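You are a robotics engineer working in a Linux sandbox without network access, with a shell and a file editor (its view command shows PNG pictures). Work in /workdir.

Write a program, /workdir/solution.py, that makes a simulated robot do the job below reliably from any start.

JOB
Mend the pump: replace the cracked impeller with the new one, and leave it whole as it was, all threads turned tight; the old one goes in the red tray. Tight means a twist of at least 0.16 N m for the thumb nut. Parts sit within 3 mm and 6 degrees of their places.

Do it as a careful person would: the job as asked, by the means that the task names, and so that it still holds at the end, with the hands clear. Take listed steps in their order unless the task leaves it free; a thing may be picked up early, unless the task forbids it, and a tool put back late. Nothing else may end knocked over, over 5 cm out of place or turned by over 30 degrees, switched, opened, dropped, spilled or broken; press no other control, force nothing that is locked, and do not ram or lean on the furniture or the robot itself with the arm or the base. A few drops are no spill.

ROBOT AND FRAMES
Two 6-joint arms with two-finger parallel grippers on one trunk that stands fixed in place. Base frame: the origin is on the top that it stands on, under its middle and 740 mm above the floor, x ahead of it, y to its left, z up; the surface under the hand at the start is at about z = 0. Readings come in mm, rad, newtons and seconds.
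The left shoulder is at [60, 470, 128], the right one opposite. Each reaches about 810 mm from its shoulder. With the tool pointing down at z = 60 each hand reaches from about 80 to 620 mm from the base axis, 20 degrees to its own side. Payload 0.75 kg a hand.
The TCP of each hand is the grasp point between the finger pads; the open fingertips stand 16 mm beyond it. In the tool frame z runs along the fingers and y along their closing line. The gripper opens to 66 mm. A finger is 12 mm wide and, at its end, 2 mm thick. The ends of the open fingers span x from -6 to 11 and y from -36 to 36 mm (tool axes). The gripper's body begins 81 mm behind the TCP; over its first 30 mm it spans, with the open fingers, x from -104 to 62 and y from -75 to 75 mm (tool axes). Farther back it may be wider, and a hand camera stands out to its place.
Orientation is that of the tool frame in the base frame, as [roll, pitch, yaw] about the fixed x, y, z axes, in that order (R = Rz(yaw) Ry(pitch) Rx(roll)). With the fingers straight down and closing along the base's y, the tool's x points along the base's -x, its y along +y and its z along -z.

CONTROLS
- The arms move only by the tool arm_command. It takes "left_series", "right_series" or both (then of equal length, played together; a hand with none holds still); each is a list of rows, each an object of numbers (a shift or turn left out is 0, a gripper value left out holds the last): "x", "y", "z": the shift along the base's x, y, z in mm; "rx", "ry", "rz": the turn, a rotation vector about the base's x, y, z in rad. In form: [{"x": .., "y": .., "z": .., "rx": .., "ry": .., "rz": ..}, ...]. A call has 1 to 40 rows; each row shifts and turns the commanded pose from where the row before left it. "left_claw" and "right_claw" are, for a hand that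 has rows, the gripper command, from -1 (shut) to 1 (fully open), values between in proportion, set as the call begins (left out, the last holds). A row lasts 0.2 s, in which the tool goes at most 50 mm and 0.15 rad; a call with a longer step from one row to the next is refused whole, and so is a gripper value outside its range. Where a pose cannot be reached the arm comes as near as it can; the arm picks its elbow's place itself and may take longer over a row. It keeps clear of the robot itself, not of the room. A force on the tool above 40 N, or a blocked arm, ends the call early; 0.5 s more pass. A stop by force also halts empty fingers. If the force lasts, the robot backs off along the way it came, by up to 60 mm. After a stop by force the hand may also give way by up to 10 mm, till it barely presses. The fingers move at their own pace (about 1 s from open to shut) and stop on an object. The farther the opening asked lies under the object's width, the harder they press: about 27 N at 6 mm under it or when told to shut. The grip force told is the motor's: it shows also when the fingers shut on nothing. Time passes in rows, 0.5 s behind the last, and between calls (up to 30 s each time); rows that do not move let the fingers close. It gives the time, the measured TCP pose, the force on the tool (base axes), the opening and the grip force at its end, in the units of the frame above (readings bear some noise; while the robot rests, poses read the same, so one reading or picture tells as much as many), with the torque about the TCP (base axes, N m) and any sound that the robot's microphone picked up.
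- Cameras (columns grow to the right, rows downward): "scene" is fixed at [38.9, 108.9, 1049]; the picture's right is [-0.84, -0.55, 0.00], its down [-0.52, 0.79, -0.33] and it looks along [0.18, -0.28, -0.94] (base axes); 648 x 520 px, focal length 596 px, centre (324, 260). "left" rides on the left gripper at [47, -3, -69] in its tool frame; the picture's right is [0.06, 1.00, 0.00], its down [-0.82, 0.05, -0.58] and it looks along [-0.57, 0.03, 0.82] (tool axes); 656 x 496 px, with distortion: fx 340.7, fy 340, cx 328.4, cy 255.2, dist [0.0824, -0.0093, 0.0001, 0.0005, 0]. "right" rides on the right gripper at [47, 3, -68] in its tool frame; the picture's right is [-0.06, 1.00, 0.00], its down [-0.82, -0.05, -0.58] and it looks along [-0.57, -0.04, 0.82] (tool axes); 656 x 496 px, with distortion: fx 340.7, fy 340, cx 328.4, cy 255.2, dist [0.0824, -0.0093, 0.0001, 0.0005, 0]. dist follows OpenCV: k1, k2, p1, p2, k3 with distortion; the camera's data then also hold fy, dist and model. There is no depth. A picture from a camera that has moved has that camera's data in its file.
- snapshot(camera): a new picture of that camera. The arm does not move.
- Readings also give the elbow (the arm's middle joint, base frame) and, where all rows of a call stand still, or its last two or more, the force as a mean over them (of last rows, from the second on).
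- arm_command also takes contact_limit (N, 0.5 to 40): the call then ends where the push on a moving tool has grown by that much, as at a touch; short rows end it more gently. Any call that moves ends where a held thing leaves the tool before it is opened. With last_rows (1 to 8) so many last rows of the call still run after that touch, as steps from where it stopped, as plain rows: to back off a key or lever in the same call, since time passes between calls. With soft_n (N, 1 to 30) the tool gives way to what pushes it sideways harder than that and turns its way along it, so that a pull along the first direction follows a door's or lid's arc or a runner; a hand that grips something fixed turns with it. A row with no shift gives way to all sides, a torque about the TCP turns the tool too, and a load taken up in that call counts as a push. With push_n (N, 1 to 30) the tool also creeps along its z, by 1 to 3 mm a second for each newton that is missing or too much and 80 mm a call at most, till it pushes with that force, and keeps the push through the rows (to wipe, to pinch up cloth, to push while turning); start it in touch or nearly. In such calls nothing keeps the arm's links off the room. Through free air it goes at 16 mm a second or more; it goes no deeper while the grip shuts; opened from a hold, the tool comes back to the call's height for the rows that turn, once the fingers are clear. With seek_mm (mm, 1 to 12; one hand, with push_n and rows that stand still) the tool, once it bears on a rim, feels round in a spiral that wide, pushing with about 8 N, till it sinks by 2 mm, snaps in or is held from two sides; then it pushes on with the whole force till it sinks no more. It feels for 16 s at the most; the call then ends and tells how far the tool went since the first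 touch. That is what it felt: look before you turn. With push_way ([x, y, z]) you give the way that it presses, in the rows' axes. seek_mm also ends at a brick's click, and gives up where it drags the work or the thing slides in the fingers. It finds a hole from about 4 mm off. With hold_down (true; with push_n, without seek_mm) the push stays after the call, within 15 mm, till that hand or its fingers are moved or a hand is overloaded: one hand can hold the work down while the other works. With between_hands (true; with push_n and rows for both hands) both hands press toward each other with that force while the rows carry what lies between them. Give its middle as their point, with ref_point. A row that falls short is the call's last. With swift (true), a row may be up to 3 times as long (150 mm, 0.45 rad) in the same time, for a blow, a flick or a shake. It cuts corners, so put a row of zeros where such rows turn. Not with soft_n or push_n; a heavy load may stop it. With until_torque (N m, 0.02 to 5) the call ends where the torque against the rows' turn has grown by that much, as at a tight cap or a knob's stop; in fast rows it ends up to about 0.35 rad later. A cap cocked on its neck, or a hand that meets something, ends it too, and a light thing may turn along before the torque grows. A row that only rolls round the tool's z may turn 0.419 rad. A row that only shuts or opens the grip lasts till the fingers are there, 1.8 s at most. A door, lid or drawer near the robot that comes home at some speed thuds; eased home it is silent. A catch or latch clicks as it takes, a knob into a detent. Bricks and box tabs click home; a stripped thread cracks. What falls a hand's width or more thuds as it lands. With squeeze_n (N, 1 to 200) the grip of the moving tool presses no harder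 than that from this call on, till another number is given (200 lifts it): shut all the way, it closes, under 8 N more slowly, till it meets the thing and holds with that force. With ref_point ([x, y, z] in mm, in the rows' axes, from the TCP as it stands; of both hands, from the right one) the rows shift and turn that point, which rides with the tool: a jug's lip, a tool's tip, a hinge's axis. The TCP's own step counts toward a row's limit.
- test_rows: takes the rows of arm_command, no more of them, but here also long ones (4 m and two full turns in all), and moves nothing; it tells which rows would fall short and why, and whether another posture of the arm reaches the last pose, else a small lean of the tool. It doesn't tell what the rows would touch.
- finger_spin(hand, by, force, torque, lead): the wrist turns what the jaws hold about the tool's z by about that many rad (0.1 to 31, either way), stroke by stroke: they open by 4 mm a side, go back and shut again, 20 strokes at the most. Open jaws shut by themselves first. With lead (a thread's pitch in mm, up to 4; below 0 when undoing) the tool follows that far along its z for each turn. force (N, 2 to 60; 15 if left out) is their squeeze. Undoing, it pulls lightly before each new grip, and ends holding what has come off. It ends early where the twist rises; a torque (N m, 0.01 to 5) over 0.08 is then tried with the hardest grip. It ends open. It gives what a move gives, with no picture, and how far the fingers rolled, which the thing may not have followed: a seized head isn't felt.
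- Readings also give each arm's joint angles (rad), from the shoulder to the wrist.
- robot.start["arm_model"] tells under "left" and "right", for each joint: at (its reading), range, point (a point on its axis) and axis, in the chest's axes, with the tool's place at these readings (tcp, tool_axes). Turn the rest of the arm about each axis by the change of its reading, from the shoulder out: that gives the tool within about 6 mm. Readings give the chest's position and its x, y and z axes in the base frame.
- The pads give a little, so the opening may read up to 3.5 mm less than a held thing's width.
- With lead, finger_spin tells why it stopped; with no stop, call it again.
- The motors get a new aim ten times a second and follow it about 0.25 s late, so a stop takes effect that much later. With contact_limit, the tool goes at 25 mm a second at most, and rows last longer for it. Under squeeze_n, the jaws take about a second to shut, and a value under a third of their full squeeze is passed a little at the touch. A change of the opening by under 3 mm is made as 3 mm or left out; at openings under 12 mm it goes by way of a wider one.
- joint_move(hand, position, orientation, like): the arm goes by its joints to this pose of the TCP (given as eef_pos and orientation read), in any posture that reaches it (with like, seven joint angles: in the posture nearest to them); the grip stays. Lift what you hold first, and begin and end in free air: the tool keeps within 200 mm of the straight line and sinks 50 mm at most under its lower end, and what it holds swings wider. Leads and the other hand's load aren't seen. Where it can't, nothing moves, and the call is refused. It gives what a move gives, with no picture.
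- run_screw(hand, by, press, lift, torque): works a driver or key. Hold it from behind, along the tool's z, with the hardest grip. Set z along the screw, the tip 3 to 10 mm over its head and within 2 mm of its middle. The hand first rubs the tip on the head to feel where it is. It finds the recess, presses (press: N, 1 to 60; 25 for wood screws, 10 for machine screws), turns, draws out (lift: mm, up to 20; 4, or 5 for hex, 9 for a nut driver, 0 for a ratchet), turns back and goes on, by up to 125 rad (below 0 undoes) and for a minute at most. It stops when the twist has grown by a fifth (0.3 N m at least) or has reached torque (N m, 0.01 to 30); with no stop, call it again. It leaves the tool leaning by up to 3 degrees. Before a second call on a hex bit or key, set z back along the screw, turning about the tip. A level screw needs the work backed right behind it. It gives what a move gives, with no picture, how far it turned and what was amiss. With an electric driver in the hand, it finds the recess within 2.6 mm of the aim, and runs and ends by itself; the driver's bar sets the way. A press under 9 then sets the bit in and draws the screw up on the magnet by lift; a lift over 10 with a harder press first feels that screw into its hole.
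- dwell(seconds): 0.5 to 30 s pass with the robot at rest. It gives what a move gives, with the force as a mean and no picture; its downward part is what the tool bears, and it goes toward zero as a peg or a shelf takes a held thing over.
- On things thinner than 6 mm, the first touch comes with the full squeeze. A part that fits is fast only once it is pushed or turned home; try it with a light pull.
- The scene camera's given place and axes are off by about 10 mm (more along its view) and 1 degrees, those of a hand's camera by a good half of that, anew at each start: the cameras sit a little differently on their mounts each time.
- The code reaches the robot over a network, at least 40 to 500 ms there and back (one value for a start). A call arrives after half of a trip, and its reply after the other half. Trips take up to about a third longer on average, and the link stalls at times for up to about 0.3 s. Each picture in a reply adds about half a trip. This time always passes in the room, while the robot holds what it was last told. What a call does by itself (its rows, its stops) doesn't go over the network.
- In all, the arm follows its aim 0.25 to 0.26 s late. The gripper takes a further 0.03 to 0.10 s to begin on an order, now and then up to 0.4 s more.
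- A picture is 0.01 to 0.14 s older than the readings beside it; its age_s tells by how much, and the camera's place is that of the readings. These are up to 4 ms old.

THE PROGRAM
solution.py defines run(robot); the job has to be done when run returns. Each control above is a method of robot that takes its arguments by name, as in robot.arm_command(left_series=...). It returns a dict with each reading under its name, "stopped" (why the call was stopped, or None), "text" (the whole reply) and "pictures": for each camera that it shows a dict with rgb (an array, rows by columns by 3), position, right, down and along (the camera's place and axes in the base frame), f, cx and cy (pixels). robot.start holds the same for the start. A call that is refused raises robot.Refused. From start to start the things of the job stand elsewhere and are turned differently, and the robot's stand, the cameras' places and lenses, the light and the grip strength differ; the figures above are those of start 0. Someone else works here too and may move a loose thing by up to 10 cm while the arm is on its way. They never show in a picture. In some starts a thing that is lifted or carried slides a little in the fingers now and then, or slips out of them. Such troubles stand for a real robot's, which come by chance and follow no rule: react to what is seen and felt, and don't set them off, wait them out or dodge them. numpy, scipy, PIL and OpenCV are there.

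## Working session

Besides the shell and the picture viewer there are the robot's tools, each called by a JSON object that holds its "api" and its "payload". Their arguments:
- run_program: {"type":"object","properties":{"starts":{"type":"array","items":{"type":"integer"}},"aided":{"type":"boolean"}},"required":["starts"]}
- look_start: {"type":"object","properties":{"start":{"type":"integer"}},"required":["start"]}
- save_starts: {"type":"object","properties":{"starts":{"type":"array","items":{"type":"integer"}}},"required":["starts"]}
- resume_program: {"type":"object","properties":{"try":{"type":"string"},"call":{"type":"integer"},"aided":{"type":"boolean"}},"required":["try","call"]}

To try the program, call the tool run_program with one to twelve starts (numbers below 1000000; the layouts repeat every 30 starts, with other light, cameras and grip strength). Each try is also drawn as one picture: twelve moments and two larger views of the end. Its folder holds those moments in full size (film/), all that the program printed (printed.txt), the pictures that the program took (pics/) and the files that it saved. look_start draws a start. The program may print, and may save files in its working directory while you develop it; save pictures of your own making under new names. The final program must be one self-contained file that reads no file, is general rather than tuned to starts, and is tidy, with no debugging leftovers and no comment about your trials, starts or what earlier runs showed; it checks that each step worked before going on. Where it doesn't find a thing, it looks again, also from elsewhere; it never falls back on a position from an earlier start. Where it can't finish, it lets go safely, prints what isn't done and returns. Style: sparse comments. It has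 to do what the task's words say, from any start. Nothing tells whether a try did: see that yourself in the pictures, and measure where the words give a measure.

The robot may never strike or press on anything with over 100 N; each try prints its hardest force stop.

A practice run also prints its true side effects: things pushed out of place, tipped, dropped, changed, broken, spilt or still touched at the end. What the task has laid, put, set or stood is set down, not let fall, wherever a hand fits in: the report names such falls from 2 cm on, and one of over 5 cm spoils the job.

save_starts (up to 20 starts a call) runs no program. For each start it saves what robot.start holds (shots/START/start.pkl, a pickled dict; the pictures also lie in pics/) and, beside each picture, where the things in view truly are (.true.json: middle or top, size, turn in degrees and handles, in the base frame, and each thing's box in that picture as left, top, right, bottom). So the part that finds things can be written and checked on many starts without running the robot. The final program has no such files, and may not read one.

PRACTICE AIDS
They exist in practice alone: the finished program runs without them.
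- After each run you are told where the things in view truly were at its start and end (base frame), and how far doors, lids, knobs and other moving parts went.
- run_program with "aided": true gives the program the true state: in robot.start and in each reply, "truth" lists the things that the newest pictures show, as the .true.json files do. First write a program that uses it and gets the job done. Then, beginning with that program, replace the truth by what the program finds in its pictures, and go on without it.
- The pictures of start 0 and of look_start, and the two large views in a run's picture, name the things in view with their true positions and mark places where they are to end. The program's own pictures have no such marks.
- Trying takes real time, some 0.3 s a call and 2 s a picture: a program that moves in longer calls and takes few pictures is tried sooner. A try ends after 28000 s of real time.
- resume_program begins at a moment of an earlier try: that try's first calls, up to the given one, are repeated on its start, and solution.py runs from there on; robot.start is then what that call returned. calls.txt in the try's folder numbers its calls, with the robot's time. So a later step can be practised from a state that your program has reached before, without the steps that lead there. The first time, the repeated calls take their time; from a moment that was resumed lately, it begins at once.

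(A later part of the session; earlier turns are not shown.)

View /workdir/dev/last_065.png

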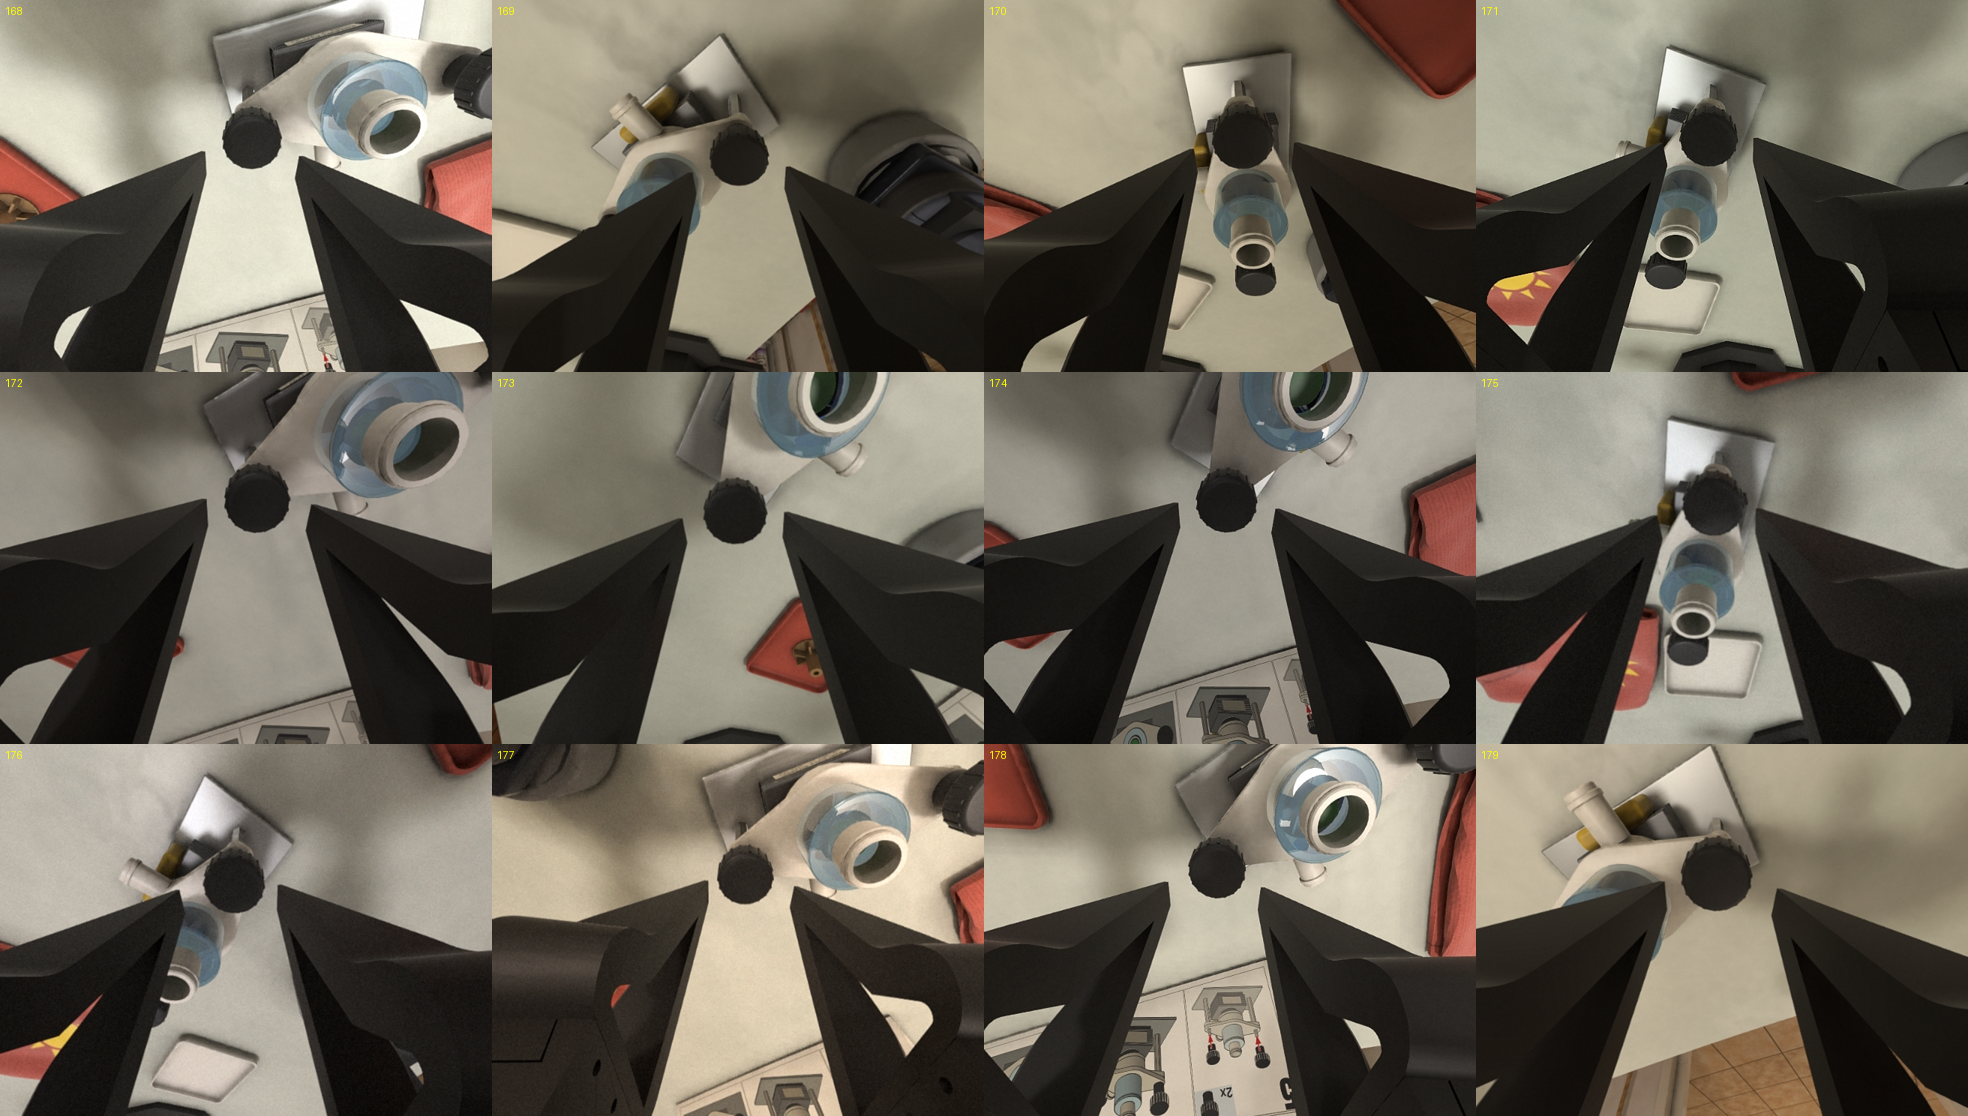

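{"api": "run_program", "payload": {"starts": [180,181,182,183,184,185,186,187,188,189,190,191]}}

```text
start 180: the program ran to its end; ended at 707 s after 455 calls; force stops 0; side effects: none; picture: runs/066_start180/film.png
truly, at the start (base frame, mm): drain pump middle [171.0, -21.0, 49.0], turned -135.0 degrees; new impeller middle [246.0, 227.0, 20.0], turned 174.0 degrees; pump cover middle [167.0, -17.0, 100.0], turned -135.0 degrees; shaft cap middle [167.0, -17.0, 96.0], turned -135.0 degrees; thumb nut middle [204.0, 19.0, 93.0], turned -135.0 degrees; thumb nut middle [131.0, -54.0, 93.0], turned -135.0 degrees; red tray top [219.0, -236.0, 4.0], turned -61.0 degrees; red tray middle [219.0, -236.0, 7.0], turned -61.0 degrees; small red t-shirt middle [446.0, 204.0, 11.0], its own corners (two of the hem, then the upper outer ends) [[555.0, 231.0, 12.0], [555.0, 157.0, 8.0], [476.0, 138.0, 9.0], [474.0, 269.0, 11.0]], the middle of its top edge [558.0, 209.0, 8.0], 27% lying open; pump leaflet middle [602.0, -228.0, 133.0], turned -88.0 degrees; spares tray middle [246.0, 227.0, 7.0], turned -96.0 degrees
truly, at the end (base frame, mm): drain pump middle [169.0, -14.0, 49.0], turned -136.0 degrees; pump cover middle [165.0, -9.0, 100.0], turned -136.0 degrees; shaft cap middle [165.0, -10.0, 96.0], turned -136.0 degrees; thumb nut middle [203.0, 26.0, 93.0], turned 116.0 degrees; thumb nut middle [127.0, -46.0, 93.0], turned 125.0 degrees; cracked impeller middle [220.0, -236.0, 20.0], turned -149.0 degrees; red tray top [219.0, -236.0, 4.0], turned -61.0 degrees; red tray middle [219.0, -236.0, 7.0], turned -61.0 degrees; spares tray middle [246.0, 227.0, 7.0], turned -96.0 degrees; small red t-shirt middle [446.0, 204.0, 11.0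], its own corners (two of the hem, then the upper outer ends) [[555.0, 231.0, 12.0], [555.0, 157.0, 8.0], [476.0, 138.0, 9.0], [474.0, 269.0, 11.0]], the middle of its top edge [558.0, 209.0, 8.0], 27% lying open; pump leaflet middle [602.0, -228.0, 133.0], turned -88.0 degrees
Trouble: the right arm was stopped.
Thumb nut tightened with 0.40 N m.
Thumb nut tightened with 0.37 N m.

start 181: the program ran to its end; ended at 689 s after 425 calls; force stops 0; side effects: none; picture: runs/066_start181/film.png
truly, at the start (base frame, mm): drain pump middle [138.0, 18.0, 49.0], turned -83.0 degrees; new impeller middle [67.0, 267.0, 20.0], turned -170.0 degrees; pump cover middle [133.0, 17.0, 100.0], turned -83.0 degrees; shaft cap middle [133.0, 17.0, 96.0], turned -83.0 degrees; thumb nut middle [127.0, 69.0, 93.0], turned -83.0 degrees; thumb nut middle [139.0, -35.0, 93.0], turned -83.0 degrees; red tray top [92.0, -146.0, 4.0], turned -87.0 degrees; pump leaflet middle [450.0, -120.0, 133.0], turned -90.0 degrees; small red t-shirt middle [296.0, 254.0, 11.0], its own corners (two of the hem, then the upper outer ends) [[405.0, 281.0, 12.0], [405.0, 207.0, 8.0], [326.0, 188.0, 9.0], [324.0, 319.0, 11.0]], the middle of its top edge [408.0, 259.0, 8.0], 27% lying open; red tray middle [92.0, -146.0, 7.0], turned -87.0 degrees; spares tray middle [67.0, 267.0, 7.0], turned -80.0 degrees
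truly, at the end (base frame, mm): drain pump middle [143.0, 14.0, 49.0], turned -86.0 degrees; pump cover middle [138.0, 13.0, 100.0], turned -85.0 degrees; shaft cap middle [138.0, 14.0, 96.0], turned -86.0 degrees; thumb nut middle [134.0, 66.0, 93.0], turned 174.0 degrees; thumb nut middle [142.0, -38.0, 93.0], turned 170.0 degrees; cracked impeller middle [93.0, -147.0, 20.0], turned -82.0 degrees; red tray top [92.0, -146.0, 4.0], turned -87.0 degrees; small red t-shirt middle [296.0, 254.0, 11.0], its own corners (two of the hem, then the upper outer ends) [[405.0, 281.0, 12.0], [405.0, 207.0, 8.0], [326.0, 188.0, 9.0], [324.0, 319.0, 11.0]], the middle of its top edge [408.0, 259.0, 8.0], 27% lying open; spares tray middle [67.0, 267.0, 7.0], turned -80.0 degrees; red tray middle [92.0, -146.0, 7.0], turned -87.0 degrees; pump leaflet middle [450.0, -120.0, 133.0], turned -90.0 degrees
Thumb nut tightened with 0.36 N m.
Thumb nut tightened with 0.31 N m.

start 182: the program ran to its end; ended at 686 s after 463 calls; force stops 0; side effects: none; picture: runs/066_start182/film.png
truly, at the start (base frame, mm): drain pump middle [193.0, -31.0, 49.0], turned 114.0 degrees; new impeller middle [99.0, -258.0, 20.0], turned -24.0 degrees; pump cover middle [197.0, -29.0, 100.0], turned 114.0 degrees; thumb nut middle [218.0, -76.0, 93.0], turned 114.0 degrees; thumb nut middle [176.0, 19.0, 93.0], turned 114.0 degrees; red tray top [135.0, 172.0, 4.0], turned 88.0 degrees; red tray middle [135.0, 172.0, 7.0], turned 88.0 degrees; spares tray middle [99.0, -258.0, 7.0], turned 66.0 degrees
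truly, at the end (base frame, mm): drain pump middle [196.0, -30.0, 49.0], turned 115.0 degrees; pump cover middle [200.0, -28.0, 100.0], turned 115.0 degrees; thumb nut middle [222.0, -75.0, 93.0], turned 3.0 degrees; thumb nut middle [179.0, 19.0, 93.0], turned 22.0 degrees; cracked impeller middle [136.0, 172.0, 20.0], turned 115.0 degrees; red tray top [135.0, 172.0, 4.0], turned 88.0 degrees; spares tray middle [99.0, -258.0, 7.0], turned 66.0 degrees; red tray middle [135.0, 172.0, 7.0], turned 88.0 degrees
Thumb nut tightened with 0.32 N m.
Thumb nut tightened with 0.37 N m.

start 183: the program ran to its end; ended at 666 s after 422 calls; force stops 0; side effects: none; picture: runs/066_start183/film.png
truly, at the start (base frame, mm): drain pump middle [207.0, 58.0, 49.0], turned -49.0 degrees; new impeller middle [206.0, 281.0, 20.0], turned -162.0 degrees; pump cover middle [203.0, 55.0, 100.0], turned -49.0 degrees; thumb nut middle [169.0, 94.0, 93.0], turned -49.0 degrees; thumb nut middle [237.0, 15.0, 93.0], turned -49.0 degrees; red tray top [169.0, -221.0, 4.0], turned -51.0 degrees; pump leaflet middle [555.0, -123.0, 133.0], turned -89.0 degrees; small red t-shirt middle [396.0, 254.0, 11.0], its own corners (two of the hem, then the upper outer ends) [[505.0, 281.0, 12.0], [505.0, 207.0, 8.0], [426.0, 188.0, 9.0], [424.0, 319.0, 11.0]], the middle of its top edge [508.0, 259.0, 8.0], 27% lying open; spares tray middle [206.0, 281.0, 7.0], turned -72.0 degrees; red tray middle [169.0, -221.0, 7.0], turned -51.0 degrees
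truly, at the end (base frame, mm): drain pump middle [207.0, 59.0, 49.0], turned -48.0 degrees; new impeller middle [203.0, 55.0, 73.0], turned 180.0 degrees; pump cover middle [203.0, 56.0, 100.0], turned -48.0 degrees; shaft cap middle [203.0, 55.0, 96.0], turned -47.0 degrees; thumb nut middle [169.0, 94.0, 93.0], turned -151.0 degrees; thumb nut middle [238.0, 16.0, 93.0], turned -159.0 degrees; cracked impeller middle [170.0, -222.0, 20.0], turned -56.0 degrees; red tray top [169.0, -221.0, 4.0], turned -51.0 degrees; spares tray middle [206.0, 281.0, 7.0], turned -72.0 degrees; red tray middle [169.0, -221.0, 7.0], turned -51.0 degrees; small red t-shirt middle [396.0, 254.0, 11.0], its own corners (two of the hem, then the upper outer ends) [[505.0, 281.0, 12.0], [505.0, 207.0, 8.0], [426.0, 188.0, 9.0], [424.0, 319.0, 11.0]], the middle of its top edge [508.0, 259.0, 8.0], 27% lying open
Thumb nut tightened with 0.32 N m.
Thumb nut tightened with 0.34 N m.

start 184: the program ran to its end; ended at 785 s after 437 calls; force stops 0; side effects: none; picture: runs/066_start184/film.png
truly, at the start (base frame, mm): drain pump middle [152.0, 55.0, 49.0], turned -96.0 degrees; new impeller middle [208.0, 290.0, 20.0], turned -167.0 degrees; pump cover middle [147.0, 55.0, 100.0], turned -96.0 degrees; thumb nut middle [152.0, 107.0, 93.0], turned -96.0 degrees; thumb nut middle [141.0, 4.0, 93.0], turned -96.0 degrees; red tray top [234.0, -198.0, 4.0], turned -84.0 degrees; small red t-shirt middle [396.0, 254.0, 11.0], its own corners (two of the hem, then the upper outer ends) [[505.0, 281.0, 12.0], [505.0, 207.0, 8.0], [426.0, 188.0, 9.0], [424.0, 319.0, 11.0]], the middle of its top edge [508.0, 259.0, 8.0], 27% lying open; pump leaflet middle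 [550.0, -120.0, 133.0], turned -90.0 degrees; red tray middle [234.0, -198.0, 7.0], turned -84.0 degrees; spares tray middle [208.0, 290.0, 7.0], turned -77.0 degrees
truly, at the end (base frame, mm): drain pump middle [141.0, 55.0, 49.0], turned -89.0 degrees; pump cover middle [136.0, 56.0, 100.0], turned -89.0 degrees; shaft cap middle [136.0, 55.0, 96.0], turned -90.0 degrees; thumb nut middle [135.0, 107.0, 93.0], turned 163.0 degrees; thumb nut middle [137.0, 3.0, 93.0], turned 156.0 degrees; cracked impeller middle [232.0, -199.0, 20.0], turned -115.0 degrees; red tray top [234.0, -198.0, 4.0], turned -84.0 degrees; spares tray middle [208.0, 290.0, 7.0], turned -77.0 degrees; red tray middle [234.0, -198.0, 7.0], turned -84.0 degrees; small red t-shirt middle [396.0, 254.0, 11.0], its own corners (two of the hem, then the upper outer ends) [[505.0, 281.0, 12.0], [505.0, 207.0, 8.0], [426.0, 188.0, 9.0], [424.0, 319.0, 11.0]], the middle of its top edge [508.0, 259.0, 8.0], 27% lying open
Thumb nut tightened with 0.37 N m.
Thumb nut tightened with 0.37 N m.

start 185: the program ran to its end; ended at 839 s after 432 calls; force stops 0; side effects: none; picture: runs/066_start185/film.png
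truly, at the start (base frame, mm): drain pump middle [254.0, 71.0, 49.0], turned -87.0 degrees; new impeller middle [239.0, 336.0, 20.0], turned 180.0 degrees; pump cover middle [249.0, 71.0, 100.0], turned -87.0 degrees; thumb nut middle [246.0, 123.0, 93.0], turned -87.0 degrees; thumb nut middle [251.0, 19.0, 93.0], turned -87.0 degrees; red tray top [271.0, -223.0, 4.0], turned -102.0 degrees; small red t-shirt middle [446.0, 254.0, 11.0], its own corners (two of the hem, then the upper outer ends) [[555.0, 281.0, 12.0], [555.0, 207.0, 8.0], [476.0, 188.0, 9.0], [474.0, 319.0, 11.0]], the middle of its top edge [558.0, 259.0, 8.0], 27% lying open; red tray middle [271.0, -223.0, 7.0], turned -102.0 degrees; spares tray middle [239.0, 336.0, 7.0], turned -90.0 degrees; pump leaflet middle [604.0, -101.0, 133.0], turned -89.0 degrees
truly, at the end (base frame, mm): drain pump middle [251.0, 71.0, 49.0], turned -86.0 degrees; pump cover middle [247.0, 71.0, 100.0], turned -86.0 degrees; shaft cap middle [246.0, 70.0, 96.0], turned -87.0 degrees; thumb nut middle [242.0, 122.0, 93.0], turned 168.0 degrees; thumb nut middle [249.0, 19.0, 93.0], turned 175.0 degrees; cracked impeller middle [272.0, -225.0, 20.0], turned -107.0 degrees; red tray top [272.0, -222.0, 4.0], turned -102.0 degrees; spares tray middle [239.0, 336.0, 7.0], turned -90.0 degrees; red tray middle [272.0, -222.0, 7.0], turned -102.0 degrees; small red t-shirt middle [446.0, 254.0, 11.0], its own corners (two of the hem, then the upper outer ends) [[555.0, 281.0, 12.0], [555.0, 207.0, 8.0], [476.0, 188.0, 9.0], [474.0, 319.0, 11.0]], the middle of its top edge [558.0, 259.0, 8.0], 27% lying open
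Thumb nut tightened with 0.41 N m.
Thumb nut tightened with 0.32 N m.

start 186: the program ran to its end; ended at 751 s after 415 calls; force stops 0; side effects: none; picture: runs/066_start186/film.png
truly, at the start (base frame, mm): drain pump middle [125.0, 38.0, 49.0], turned -73.0 degrees; new impeller middle [178.0, 293.0, 20.0], turned -144.0 degrees; pump cover middle [120.0, 37.0, 100.0], turned -73.0 degrees; thumb nut middle [104.0, 86.0, 93.0], turned -73.0 degrees; thumb nut middle [135.0, -13.0, 93.0], turned -73.0 degrees; red tray top [235.0, -200.0, 4.0], turned -90.0 degrees; small red t-shirt middle [396.0, 254.0, 11.0], its own corners (two of the hem, then the upper outer ends) [[505.0, 281.0, 12.0], [505.0, 207.0, 8.0], [426.0, 188.0, 9.0], [424.0, 319.0, 11.0]], the middle of its top edge [508.0, 259.0, 8.0], 27% lying open; red tray middle [235.0, -200.0, 7.0], turned -90.0 degrees; spares tray middle [178.0, 293.0, 7.0], turned -54.0 degrees; pump leaflet middle [553.0, -128.0, 133.0], turned -90.0 degrees
truly, at the end (base frame, mm): drain pump middle [125.0, 39.0, 49.0], turned -72.0 degrees; pump cover middle [120.0, 37.0, 100.0], turned -72.0 degrees; thumb nut middle [104.0, 86.0, 93.0], turned -177.0 degrees; thumb nut middle [136.0, -13.0, 93.0], turned -177.0 degrees; cracked impeller middle [236.0, -200.0, 20.0], turned -100.0 degrees; red tray top [235.0, -200.0, 4.0], turned -90.0 degrees; spares tray middle [178.0, 293.0, 7.0], turned -54.0 degrees; red tray middle [235.0, -200.0, 7.0], turned -90.0 degrees; small red t-shirt middle [396.0, 254.0, 11.0], its own corners (two of the hem, then the upper outer ends) [[505.0, 281.0, 12.0], [505.0, 207.0, 8.0], [426.0, 188.0, 9.0], [424.0, 319.0, 11.0]], the middle of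 its top edge [508.0, 259.0, 8.0], 27% lying open
Thumb nut tightened with 0.31 N m.
Thumb nut tightened with 0.32 N m.

start 187: the program ran to its end; ended at 708 s after 462 calls; force stops 0; side effects: none; picture: runs/066_start187/film.png
truly, at the start (base frame, mm): drain pump middle [151.0, 42.0, 49.0], turned -30.0 degrees; new impeller middle [167.0, 230.0, 20.0], turned 175.0 degrees; pump cover middle [149.0, 38.0, 100.0], turned -30.0 degrees; thumb nut middle [104.0, 64.0, 93.0], turned -30.0 degrees; thumb nut middle [194.0, 12.0, 93.0], turned -30.0 degrees; red tray top [184.0, -260.0, 4.0], turned -72.0 degrees; small red t-shirt middle [396.0, 204.0, 11.0], its own corners (two of the hem, then the upper outer ends) [[505.0, 231.0, 12.0], [505.0, 157.0, 8.0], [426.0, 138.0, 9.0], [424.0, 269.0, 11.0]], the middle of its top edge [508.0, 209.0, 8.0], 27% lying open; spares tray middle [167.0, 230.0, 7.0], turned -95.0 degrees; pump leaflet middle [550.0, -170.0, 133.0], turned -90.0 degrees; red tray middle [184.0, -260.0, 7.0], turned -72.0 degrees
truly, at the end (base frame, mm): drain pump middle [154.0, 42.0, 49.0], turned -32.0 degrees; new impeller middle [152.0, 37.0, 73.0], turned 162.0 degrees; pump cover middle [151.0, 37.0, 100.0], turned -32.0 degrees; shaft cap middle [151.0, 37.0, 96.0], turned -31.0 degrees; thumb nut middle [107.0, 65.0, 93.0], turned 25.0 degrees; thumb nut middle [195.0, 10.0, 93.0], turned -138.0 degrees; cracked impeller middle [184.0, -262.0, 20.0], turned -59.0 degrees; red tray top [184.0, -260.0, 4.0], turned -72.0 degrees; red tray middle [184.0, -260.0, 7.0], turned -72.0 degrees; spares tray middle [167.0, 230.0, 7.0], turned -95.0 degrees; small red t-shirt middle [396.0, 204.0,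 11.0], its own corners (two of the hem, then the upper outer ends) [[505.0, 231.0, 12.0], [505.0, 157.0, 8.0], [426.0, 138.0, 9.0], [424.0, 269.0, 11.0]], the middle of its top edge [508.0, 209.0, 8.0], 27% lying open; pump leaflet middle [550.0, -170.0, 133.0], turned -90.0 degrees
Thumb nut tightened with 0.33 N m.
Thumb nut tightened with 0.34 N m.

start 188: the program ran to its end; ended at 665 s after 436 calls; force stops 0; side effects: none; picture: runs/066_start188/film.png
truly, at the start (base frame, mm): drain pump middle [249.0, 13.0, 49.0], turned -89.0 degrees; new impeller middle [188.0, 334.0, 20.0], turned 160.0 degrees; pump cover middle [243.0, 12.0, 100.0], turned -89.0 degrees; thumb nut middle [242.0, 64.0, 93.0], turned -89.0 degrees; thumb nut middle [245.0, -40.0, 93.0], turned -89.0 degrees; red tray top [213.0, -183.0, 4.0], turned -88.0 degrees; red tray middle [213.0, -183.0, 7.0], turned -88.0 degrees; small red t-shirt middle [396.0, 254.0, 11.0], its own corners (two of the hem, then the upper outer ends) [[505.0, 281.0, 12.0], [505.0, 207.0, 8.0], [426.0, 188.0, 9.0], [424.0, 319.0, 11.0]], the middle of its top edge [508.0, 259.0, 8.0], 27% lying open; pump leaflet middle [551.0, -129.0, 133.0], turned -90.0 degrees; spares tray middle [188.0, 334.0, 7.0], turned -110.0 degrees
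truly, at the end (base frame, mm): drain pump middle [253.0, 9.0, 49.0], turned -87.0 degrees; pump cover middle [248.0, 8.0, 100.0], turned -87.0 degrees; thumb nut middle [245.0, 61.0, 93.0], turned 168.0 degrees; thumb nut middle [250.0, -43.0, 93.0], turned 167.0 degrees; cracked impeller middle [213.0, -183.0, 20.0], turned -98.0 degrees; red tray top [213.0, -183.0, 4.0], turned -88.0 degrees; spares tray middle [188.0, 334.0, 7.0], turned -110.0 degrees; small red t-shirt middle [396.0, 254.0, 11.0], its own corners (two of the hem, then the upper outer ends) [[505.0, 281.0, 12.0], [505.0, 207.0, 8.0], [426.0, 188.0, 9.0], [424.0, 319.0, 11.0]], the middle of its top edge [508.0, 259.0, 8.0], 27% lying open; red tray middle [213.0, -183.0, 7.0], turned -88.0 degrees
Thumb nut tightened with 0.31 N m.
Thumb nut tightened with 0.31 N m.

start 189: the program ran to its end; ended at 761 s after 480 calls; force stops 0; side effects: none; picture: runs/066_start189/film.png
truly, at the start (base frame, mm): drain pump middle [141.0, -64.0, 49.0], turned -95.0 degrees; new impeller middle [119.0, 205.0, 20.0], turned 176.0 degrees; pump cover middle [136.0, -63.0, 100.0], turned -95.0 degrees; thumb nut middle [140.0, -11.0, 93.0], turned -95.0 degrees; thumb nut middle [132.0, -115.0, 93.0], turned -95.0 degrees; red tray top [141.0, -269.0, 4.0], turned -85.0 degrees; small red t-shirt middle [346.0, 204.0, 11.0], its own corners (two of the hem, then the upper outer ends) [[455.0, 231.0, 12.0], [455.0, 157.0, 8.0], [376.0, 138.0, 9.0], [374.0, 269.0, 11.0]], the middle of its top edge [458.0, 209.0, 8.0], 27% lying open; pump leaflet middle [502.0, -188.0, 133.0], turned -89.0 degrees; red tray middle [141.0, -269.0, 7.0], turned -85.0 degrees; spares tray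 middle [119.0, 205.0, 7.0], turned -94.0 degrees
truly, at the end (base frame, mm): drain pump middle [134.0, -58.0, 49.0], turned -96.0 degrees; new impeller middle [129.0, -57.0, 73.0], turned 168.0 degrees; pump cover middle [129.0, -56.0, 100.0], turned -96.0 degrees; thumb nut middle [134.0, -6.0, 93.0], turned 153.0 degrees; thumb nut middle [123.0, -109.0, 93.0], turned 165.0 degrees; cracked impeller middle [140.0, -269.0, 20.0], turned -107.0 degrees; red tray top [142.0, -269.0, 4.0], turned -85.0 degrees; red tray middle [142.0, -269.0, 7.0], turned -85.0 degrees; spares tray middle [119.0, 205.0, 7.0], turned -94.0 degrees; small red t-shirt middle [346.0, 204.0, 11.0], its own corners (two of the hem, then the upper outer ends) [[455.0, 231.0, 12.0], [455.0, 157.0, 8.0], [376.0, 138.0, 9.0], [374.0, 269.0, 11.0]], the middle of its top edge [458.0, 209.0, 8.0], 27% lying open; pump leaflet middle [502.0, -188.0, 133.0], turned -89.0 degrees
Trouble: the right arm was stopped.
Trouble: the right arm was stopped.
Thumb nut tightened with 0.37 N m.
Thumb nut tightened with 0.32 N m.

start 190: the program ran to its end; ended at 720 s after 452 calls; force stops 0; side effects: none; picture: runs/066_start190/film.png
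truly, at the start (base frame, mm): drain pump middle [219.0, -61.0, 49.0], turned -53.0 degrees; new impeller middle [93.0, 233.0, 20.0], turned -167.0 degrees; pump cover middle [215.0, -64.0, 100.0], turned -53.0 degrees; thumb nut middle [184.0, -23.0, 93.0], turned -53.0 degrees; thumb nut middle [246.0, -106.0, 93.0], turned -53.0 degrees; pump leaflet middle [451.0, -159.0, 133.0], turned -89.0 degrees; red tray middle [77.0, -275.0, 7.0], turned -89.0 degrees; small red t-shirt middle [296.0, 204.0, 11.0], its own corners (two of the hem, then the upper outer ends) [[405.0, 231.0, 12.0], [405.0, 157.0, 8.0], [326.0, 138.0, 9.0], [324.0, 269.0, 11.0]], the middle of its top edge [408.0, 209.0, 8.0], 27% lying open
truly, at the end (base frame, mm): drain pump middle [214.0, -59.0, 49.0], turned -58.0 degrees; new impeller middle [210.0, -62.0, 73.0], turned -162.0 degrees; pump cover middle [210.0, -62.0, 100.0], turned -57.0 degrees; thumb nut middle [182.0, -18.0, 93.0], turned -168.0 degrees; thumb nut middle [237.0, -106.0, 93.0], turned -151.0 degrees; cracked impeller middle [81.0, -278.0, 20.0], turned -39.0 degrees; red tray middle [77.0, -275.0, 7.0], turned -89.0 degrees; spares tray middle [93.0, 233.0, 7.0], turned -77.0 degrees; small red t-shirt middle [296.0, 204.0, 11.0], its own corners (two of the hem, then the upper outer ends) [[405.0, 231.0, 12.0], [405.0, 157.0, 8.0], [326.0, 138.0, 9.0], [324.0, 269.0, 11.0]], the middle of its top edge [408.0, 209.0, 8.0], 27% lying open; pump leaflet middle [451.0, -159.0, 133.0], turned -89.0 degrees
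Thumb nut tightened with 0.42 N m.
Thumb nut tightened with 0.36 N m.

start 191: the program ran to its end; ended at 882 s after 493 calls; force stops 0; side effects: none; picture: runs/066_start191/film.png
truly, at the start (base frame, mm): drain pump middle [224.0, 85.0, 49.0], turned -77.0 degrees; new impeller middle [203.0, 274.0, 20.0], turned -155.0 degrees; pump cover middle [219.0, 84.0, 100.0], turned -77.0 degrees; thumb nut middle [207.0, 135.0, 93.0], turned -77.0 degrees; thumb nut middle [230.0, 34.0, 93.0], turned -77.0 degrees; red tray top [204.0, -211.0, 4.0], turned -65.0 degrees; small red t-shirt middle [396.0, 254.0, 11.0], its own corners (two of the hem, then the upper outer ends) [[505.0, 281.0, 12.0], [505.0, 207.0, 8.0], [426.0, 188.0, 9.0], [424.0, 319.0, 11.0]], the middle of its top edge [508.0, 259.0, 8.0], 27% lying open; pump leaflet middle [551.0, -151.0, 133.0], turned -89.0 degrees; spares tray middle [203.0, 274.0, 7.0], turned -65.0 degrees; red tray middle [204.0, -211.0, 7.0], turned -65.0 degrees
truly, at the end (base frame, mm): drain pump middle [223.0, 83.0, 49.0], turned -77.0 degrees; pump cover middle [218.0, 82.0, 100.0], turned -78.0 degrees; shaft cap middle [218.0, 82.0, 96.0], turned -57.0 degrees; thumb nut middle [207.0, 132.0, 93.0], turned 175.0 degrees; thumb nut middle [230.0, 31.0, 93.0], turned 167.0 degrees; cracked impeller middle [205.0, -213.0, 20.0], turned -93.0 degrees; red tray top [204.0, -210.0, 4.0], turned -65.0 degrees; spares tray middle [203.0, 274.0, 7.0], turned -65.0 degrees; red tray middle [204.0, -210.0, 7.0], turned -65.0 degrees; small red t-shirt middle [396.0, 254.0, 11.0], its own corners (two of the hem, then the upper outer ends) [[505.0, 281.0, 12.0], [505.0, 207.0, 8.0],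 [426.0, 188.0, 9.0], [424.0, 319.0, 11.0]], the middle of its top edge [508.0, 259.0, 8.0], 27% lying open; pump leaflet middle [551.0, -151.0, 133.0], turned -89.0 degrees
Trouble: the shaft cap is not where it was.
Thumb nut tightened with 0.33 N m.
Thumb nut tightened with 0.34 N m.
```

```bash
cd /workdir; grep -n "was stopped" -B22 -A6 solution.py | sed -n 1,70p; ls dev | tr '\n' ' '; echo; for s in 180 189 191; do echo $s; grep -n joint_move runs/066_start$s/calls.txt | tr '\n' ';'; echo; done
```

```text
571-                break
572-        return lean, leaning
573-
574-    def within_reach(self, T):
575-        return self.lean_for(T)[1]
576-
577-    def send(self, aims, **options):
578-        rows, last = [], self.aim
579-        for aim in aims:
580-            d = gap(self.fk(aim)[0], self.fk(last)[0])
581-            most = .41 if abs(aim - last)[:ROLL].max() < 1e-9 else .147
582-            n = int(max(np.linalg.norm(d[:3]) / 49, np.linalg.norm(d[3:]) / most)) + 1
583-            rows += [dict(zip(('x', 'y', 'z', 'rx', 'ry', 'rz'), (d / n).tolist()))] * n
584-            last = aim
585-        for i in range(0, len(rows), 40):
586-            reply = self.robot.arm_command(**{self.side + '_series': rows[i:i + 40]}, **options)
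587-            if reply['stopped']:
588-                break
589-        self.read(reply)
590-        self.aim, self.resting = last.copy(), False
591-        if reply['stopped'] or 'out of reach' in reply['text']:
592-            self.aim, self.adrift = self.q.copy(), True
593:            raise Trouble(f'the {self.side} arm was stopped')
594-
595-    def follow(self, path, free=True, rest=0, **options):
596-        """Go through joint poses, leading each joint by its friction; free moves refine that lead."""
597-        path = np.r_[[self.q], path]
598-        steps, sag, friction = np.diff(path, axis=0), *self.lag.T
599-        way = np.zeros_like(steps)
T21.pkl __pycache__ a.png an1.py an10.py an11.py an12.py an13.py an14.py an15.py an16.py an2.py an20.py an21.py an22.py an23.py an24.py an25.py an26.py an27.py an28.py an29.py an3.py an30.py an31.py an32.pkl an32.py an33.py an34.py an35.py an36.py an37.py an38.py an39.py an4.py an40.py an41.pkl an41.py an42.py an43.py an44.py an5.py an6.py an7.py an8.py an9.py arm.py b.png ba.py build.py ed.py ends_065.png fing.py fing2.py fing3.py harness.py head.py kin.py last_065.png lv.py main.py model0.py model1.py par.pkl par1.pkl plan.json pv.py rec.py s1.png sh.sh sheet.py solution_045.py solution_055.py solution_056.py solution_061.py solution_065.py src src_045 src_055 src_056 src_061 src_065 tab.py turns.py vis.py x1.py x2.py x3.py x4.py x5.py x6.py x7.py x8.py zoom.py 
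180
1:1 2.5 s joint_move;2:2 4.0 s joint_move;10:10 19.6 s joint_move;17:17 34.7 s joint_move;69:69 134.2 s joint_move;107:107 220.2 s joint_move;192:192 341.7 s joint_move;216:216 372.7 s joint_move;271:271 439.9 s joint_move;364:364 576.5 s joint_move;455:455 707.1 s joint_move;
189
1:1 1.4 s joint_move;2:2 2.8 s joint_move;10:10 18.5 s joint_move;17:17 34.9 s joint_move;64:64 132.5 s joint_move;153:153 291.6 s joint_move;221:221 393.4 s joint_move;252:252 431.2 s joint_move;480:480 760.9 s joint_move;
191
1:1 1.6 s joint_move;2:2 4.7 s joint_move;10:10 22.1 s joint_move;17:17 40.3 s joint_move;160:160 341.0 s joint_move;190:190 390.4 s joint_move;240:240 467.2 s joint_move;493:493 882.0 s joint_move;
```

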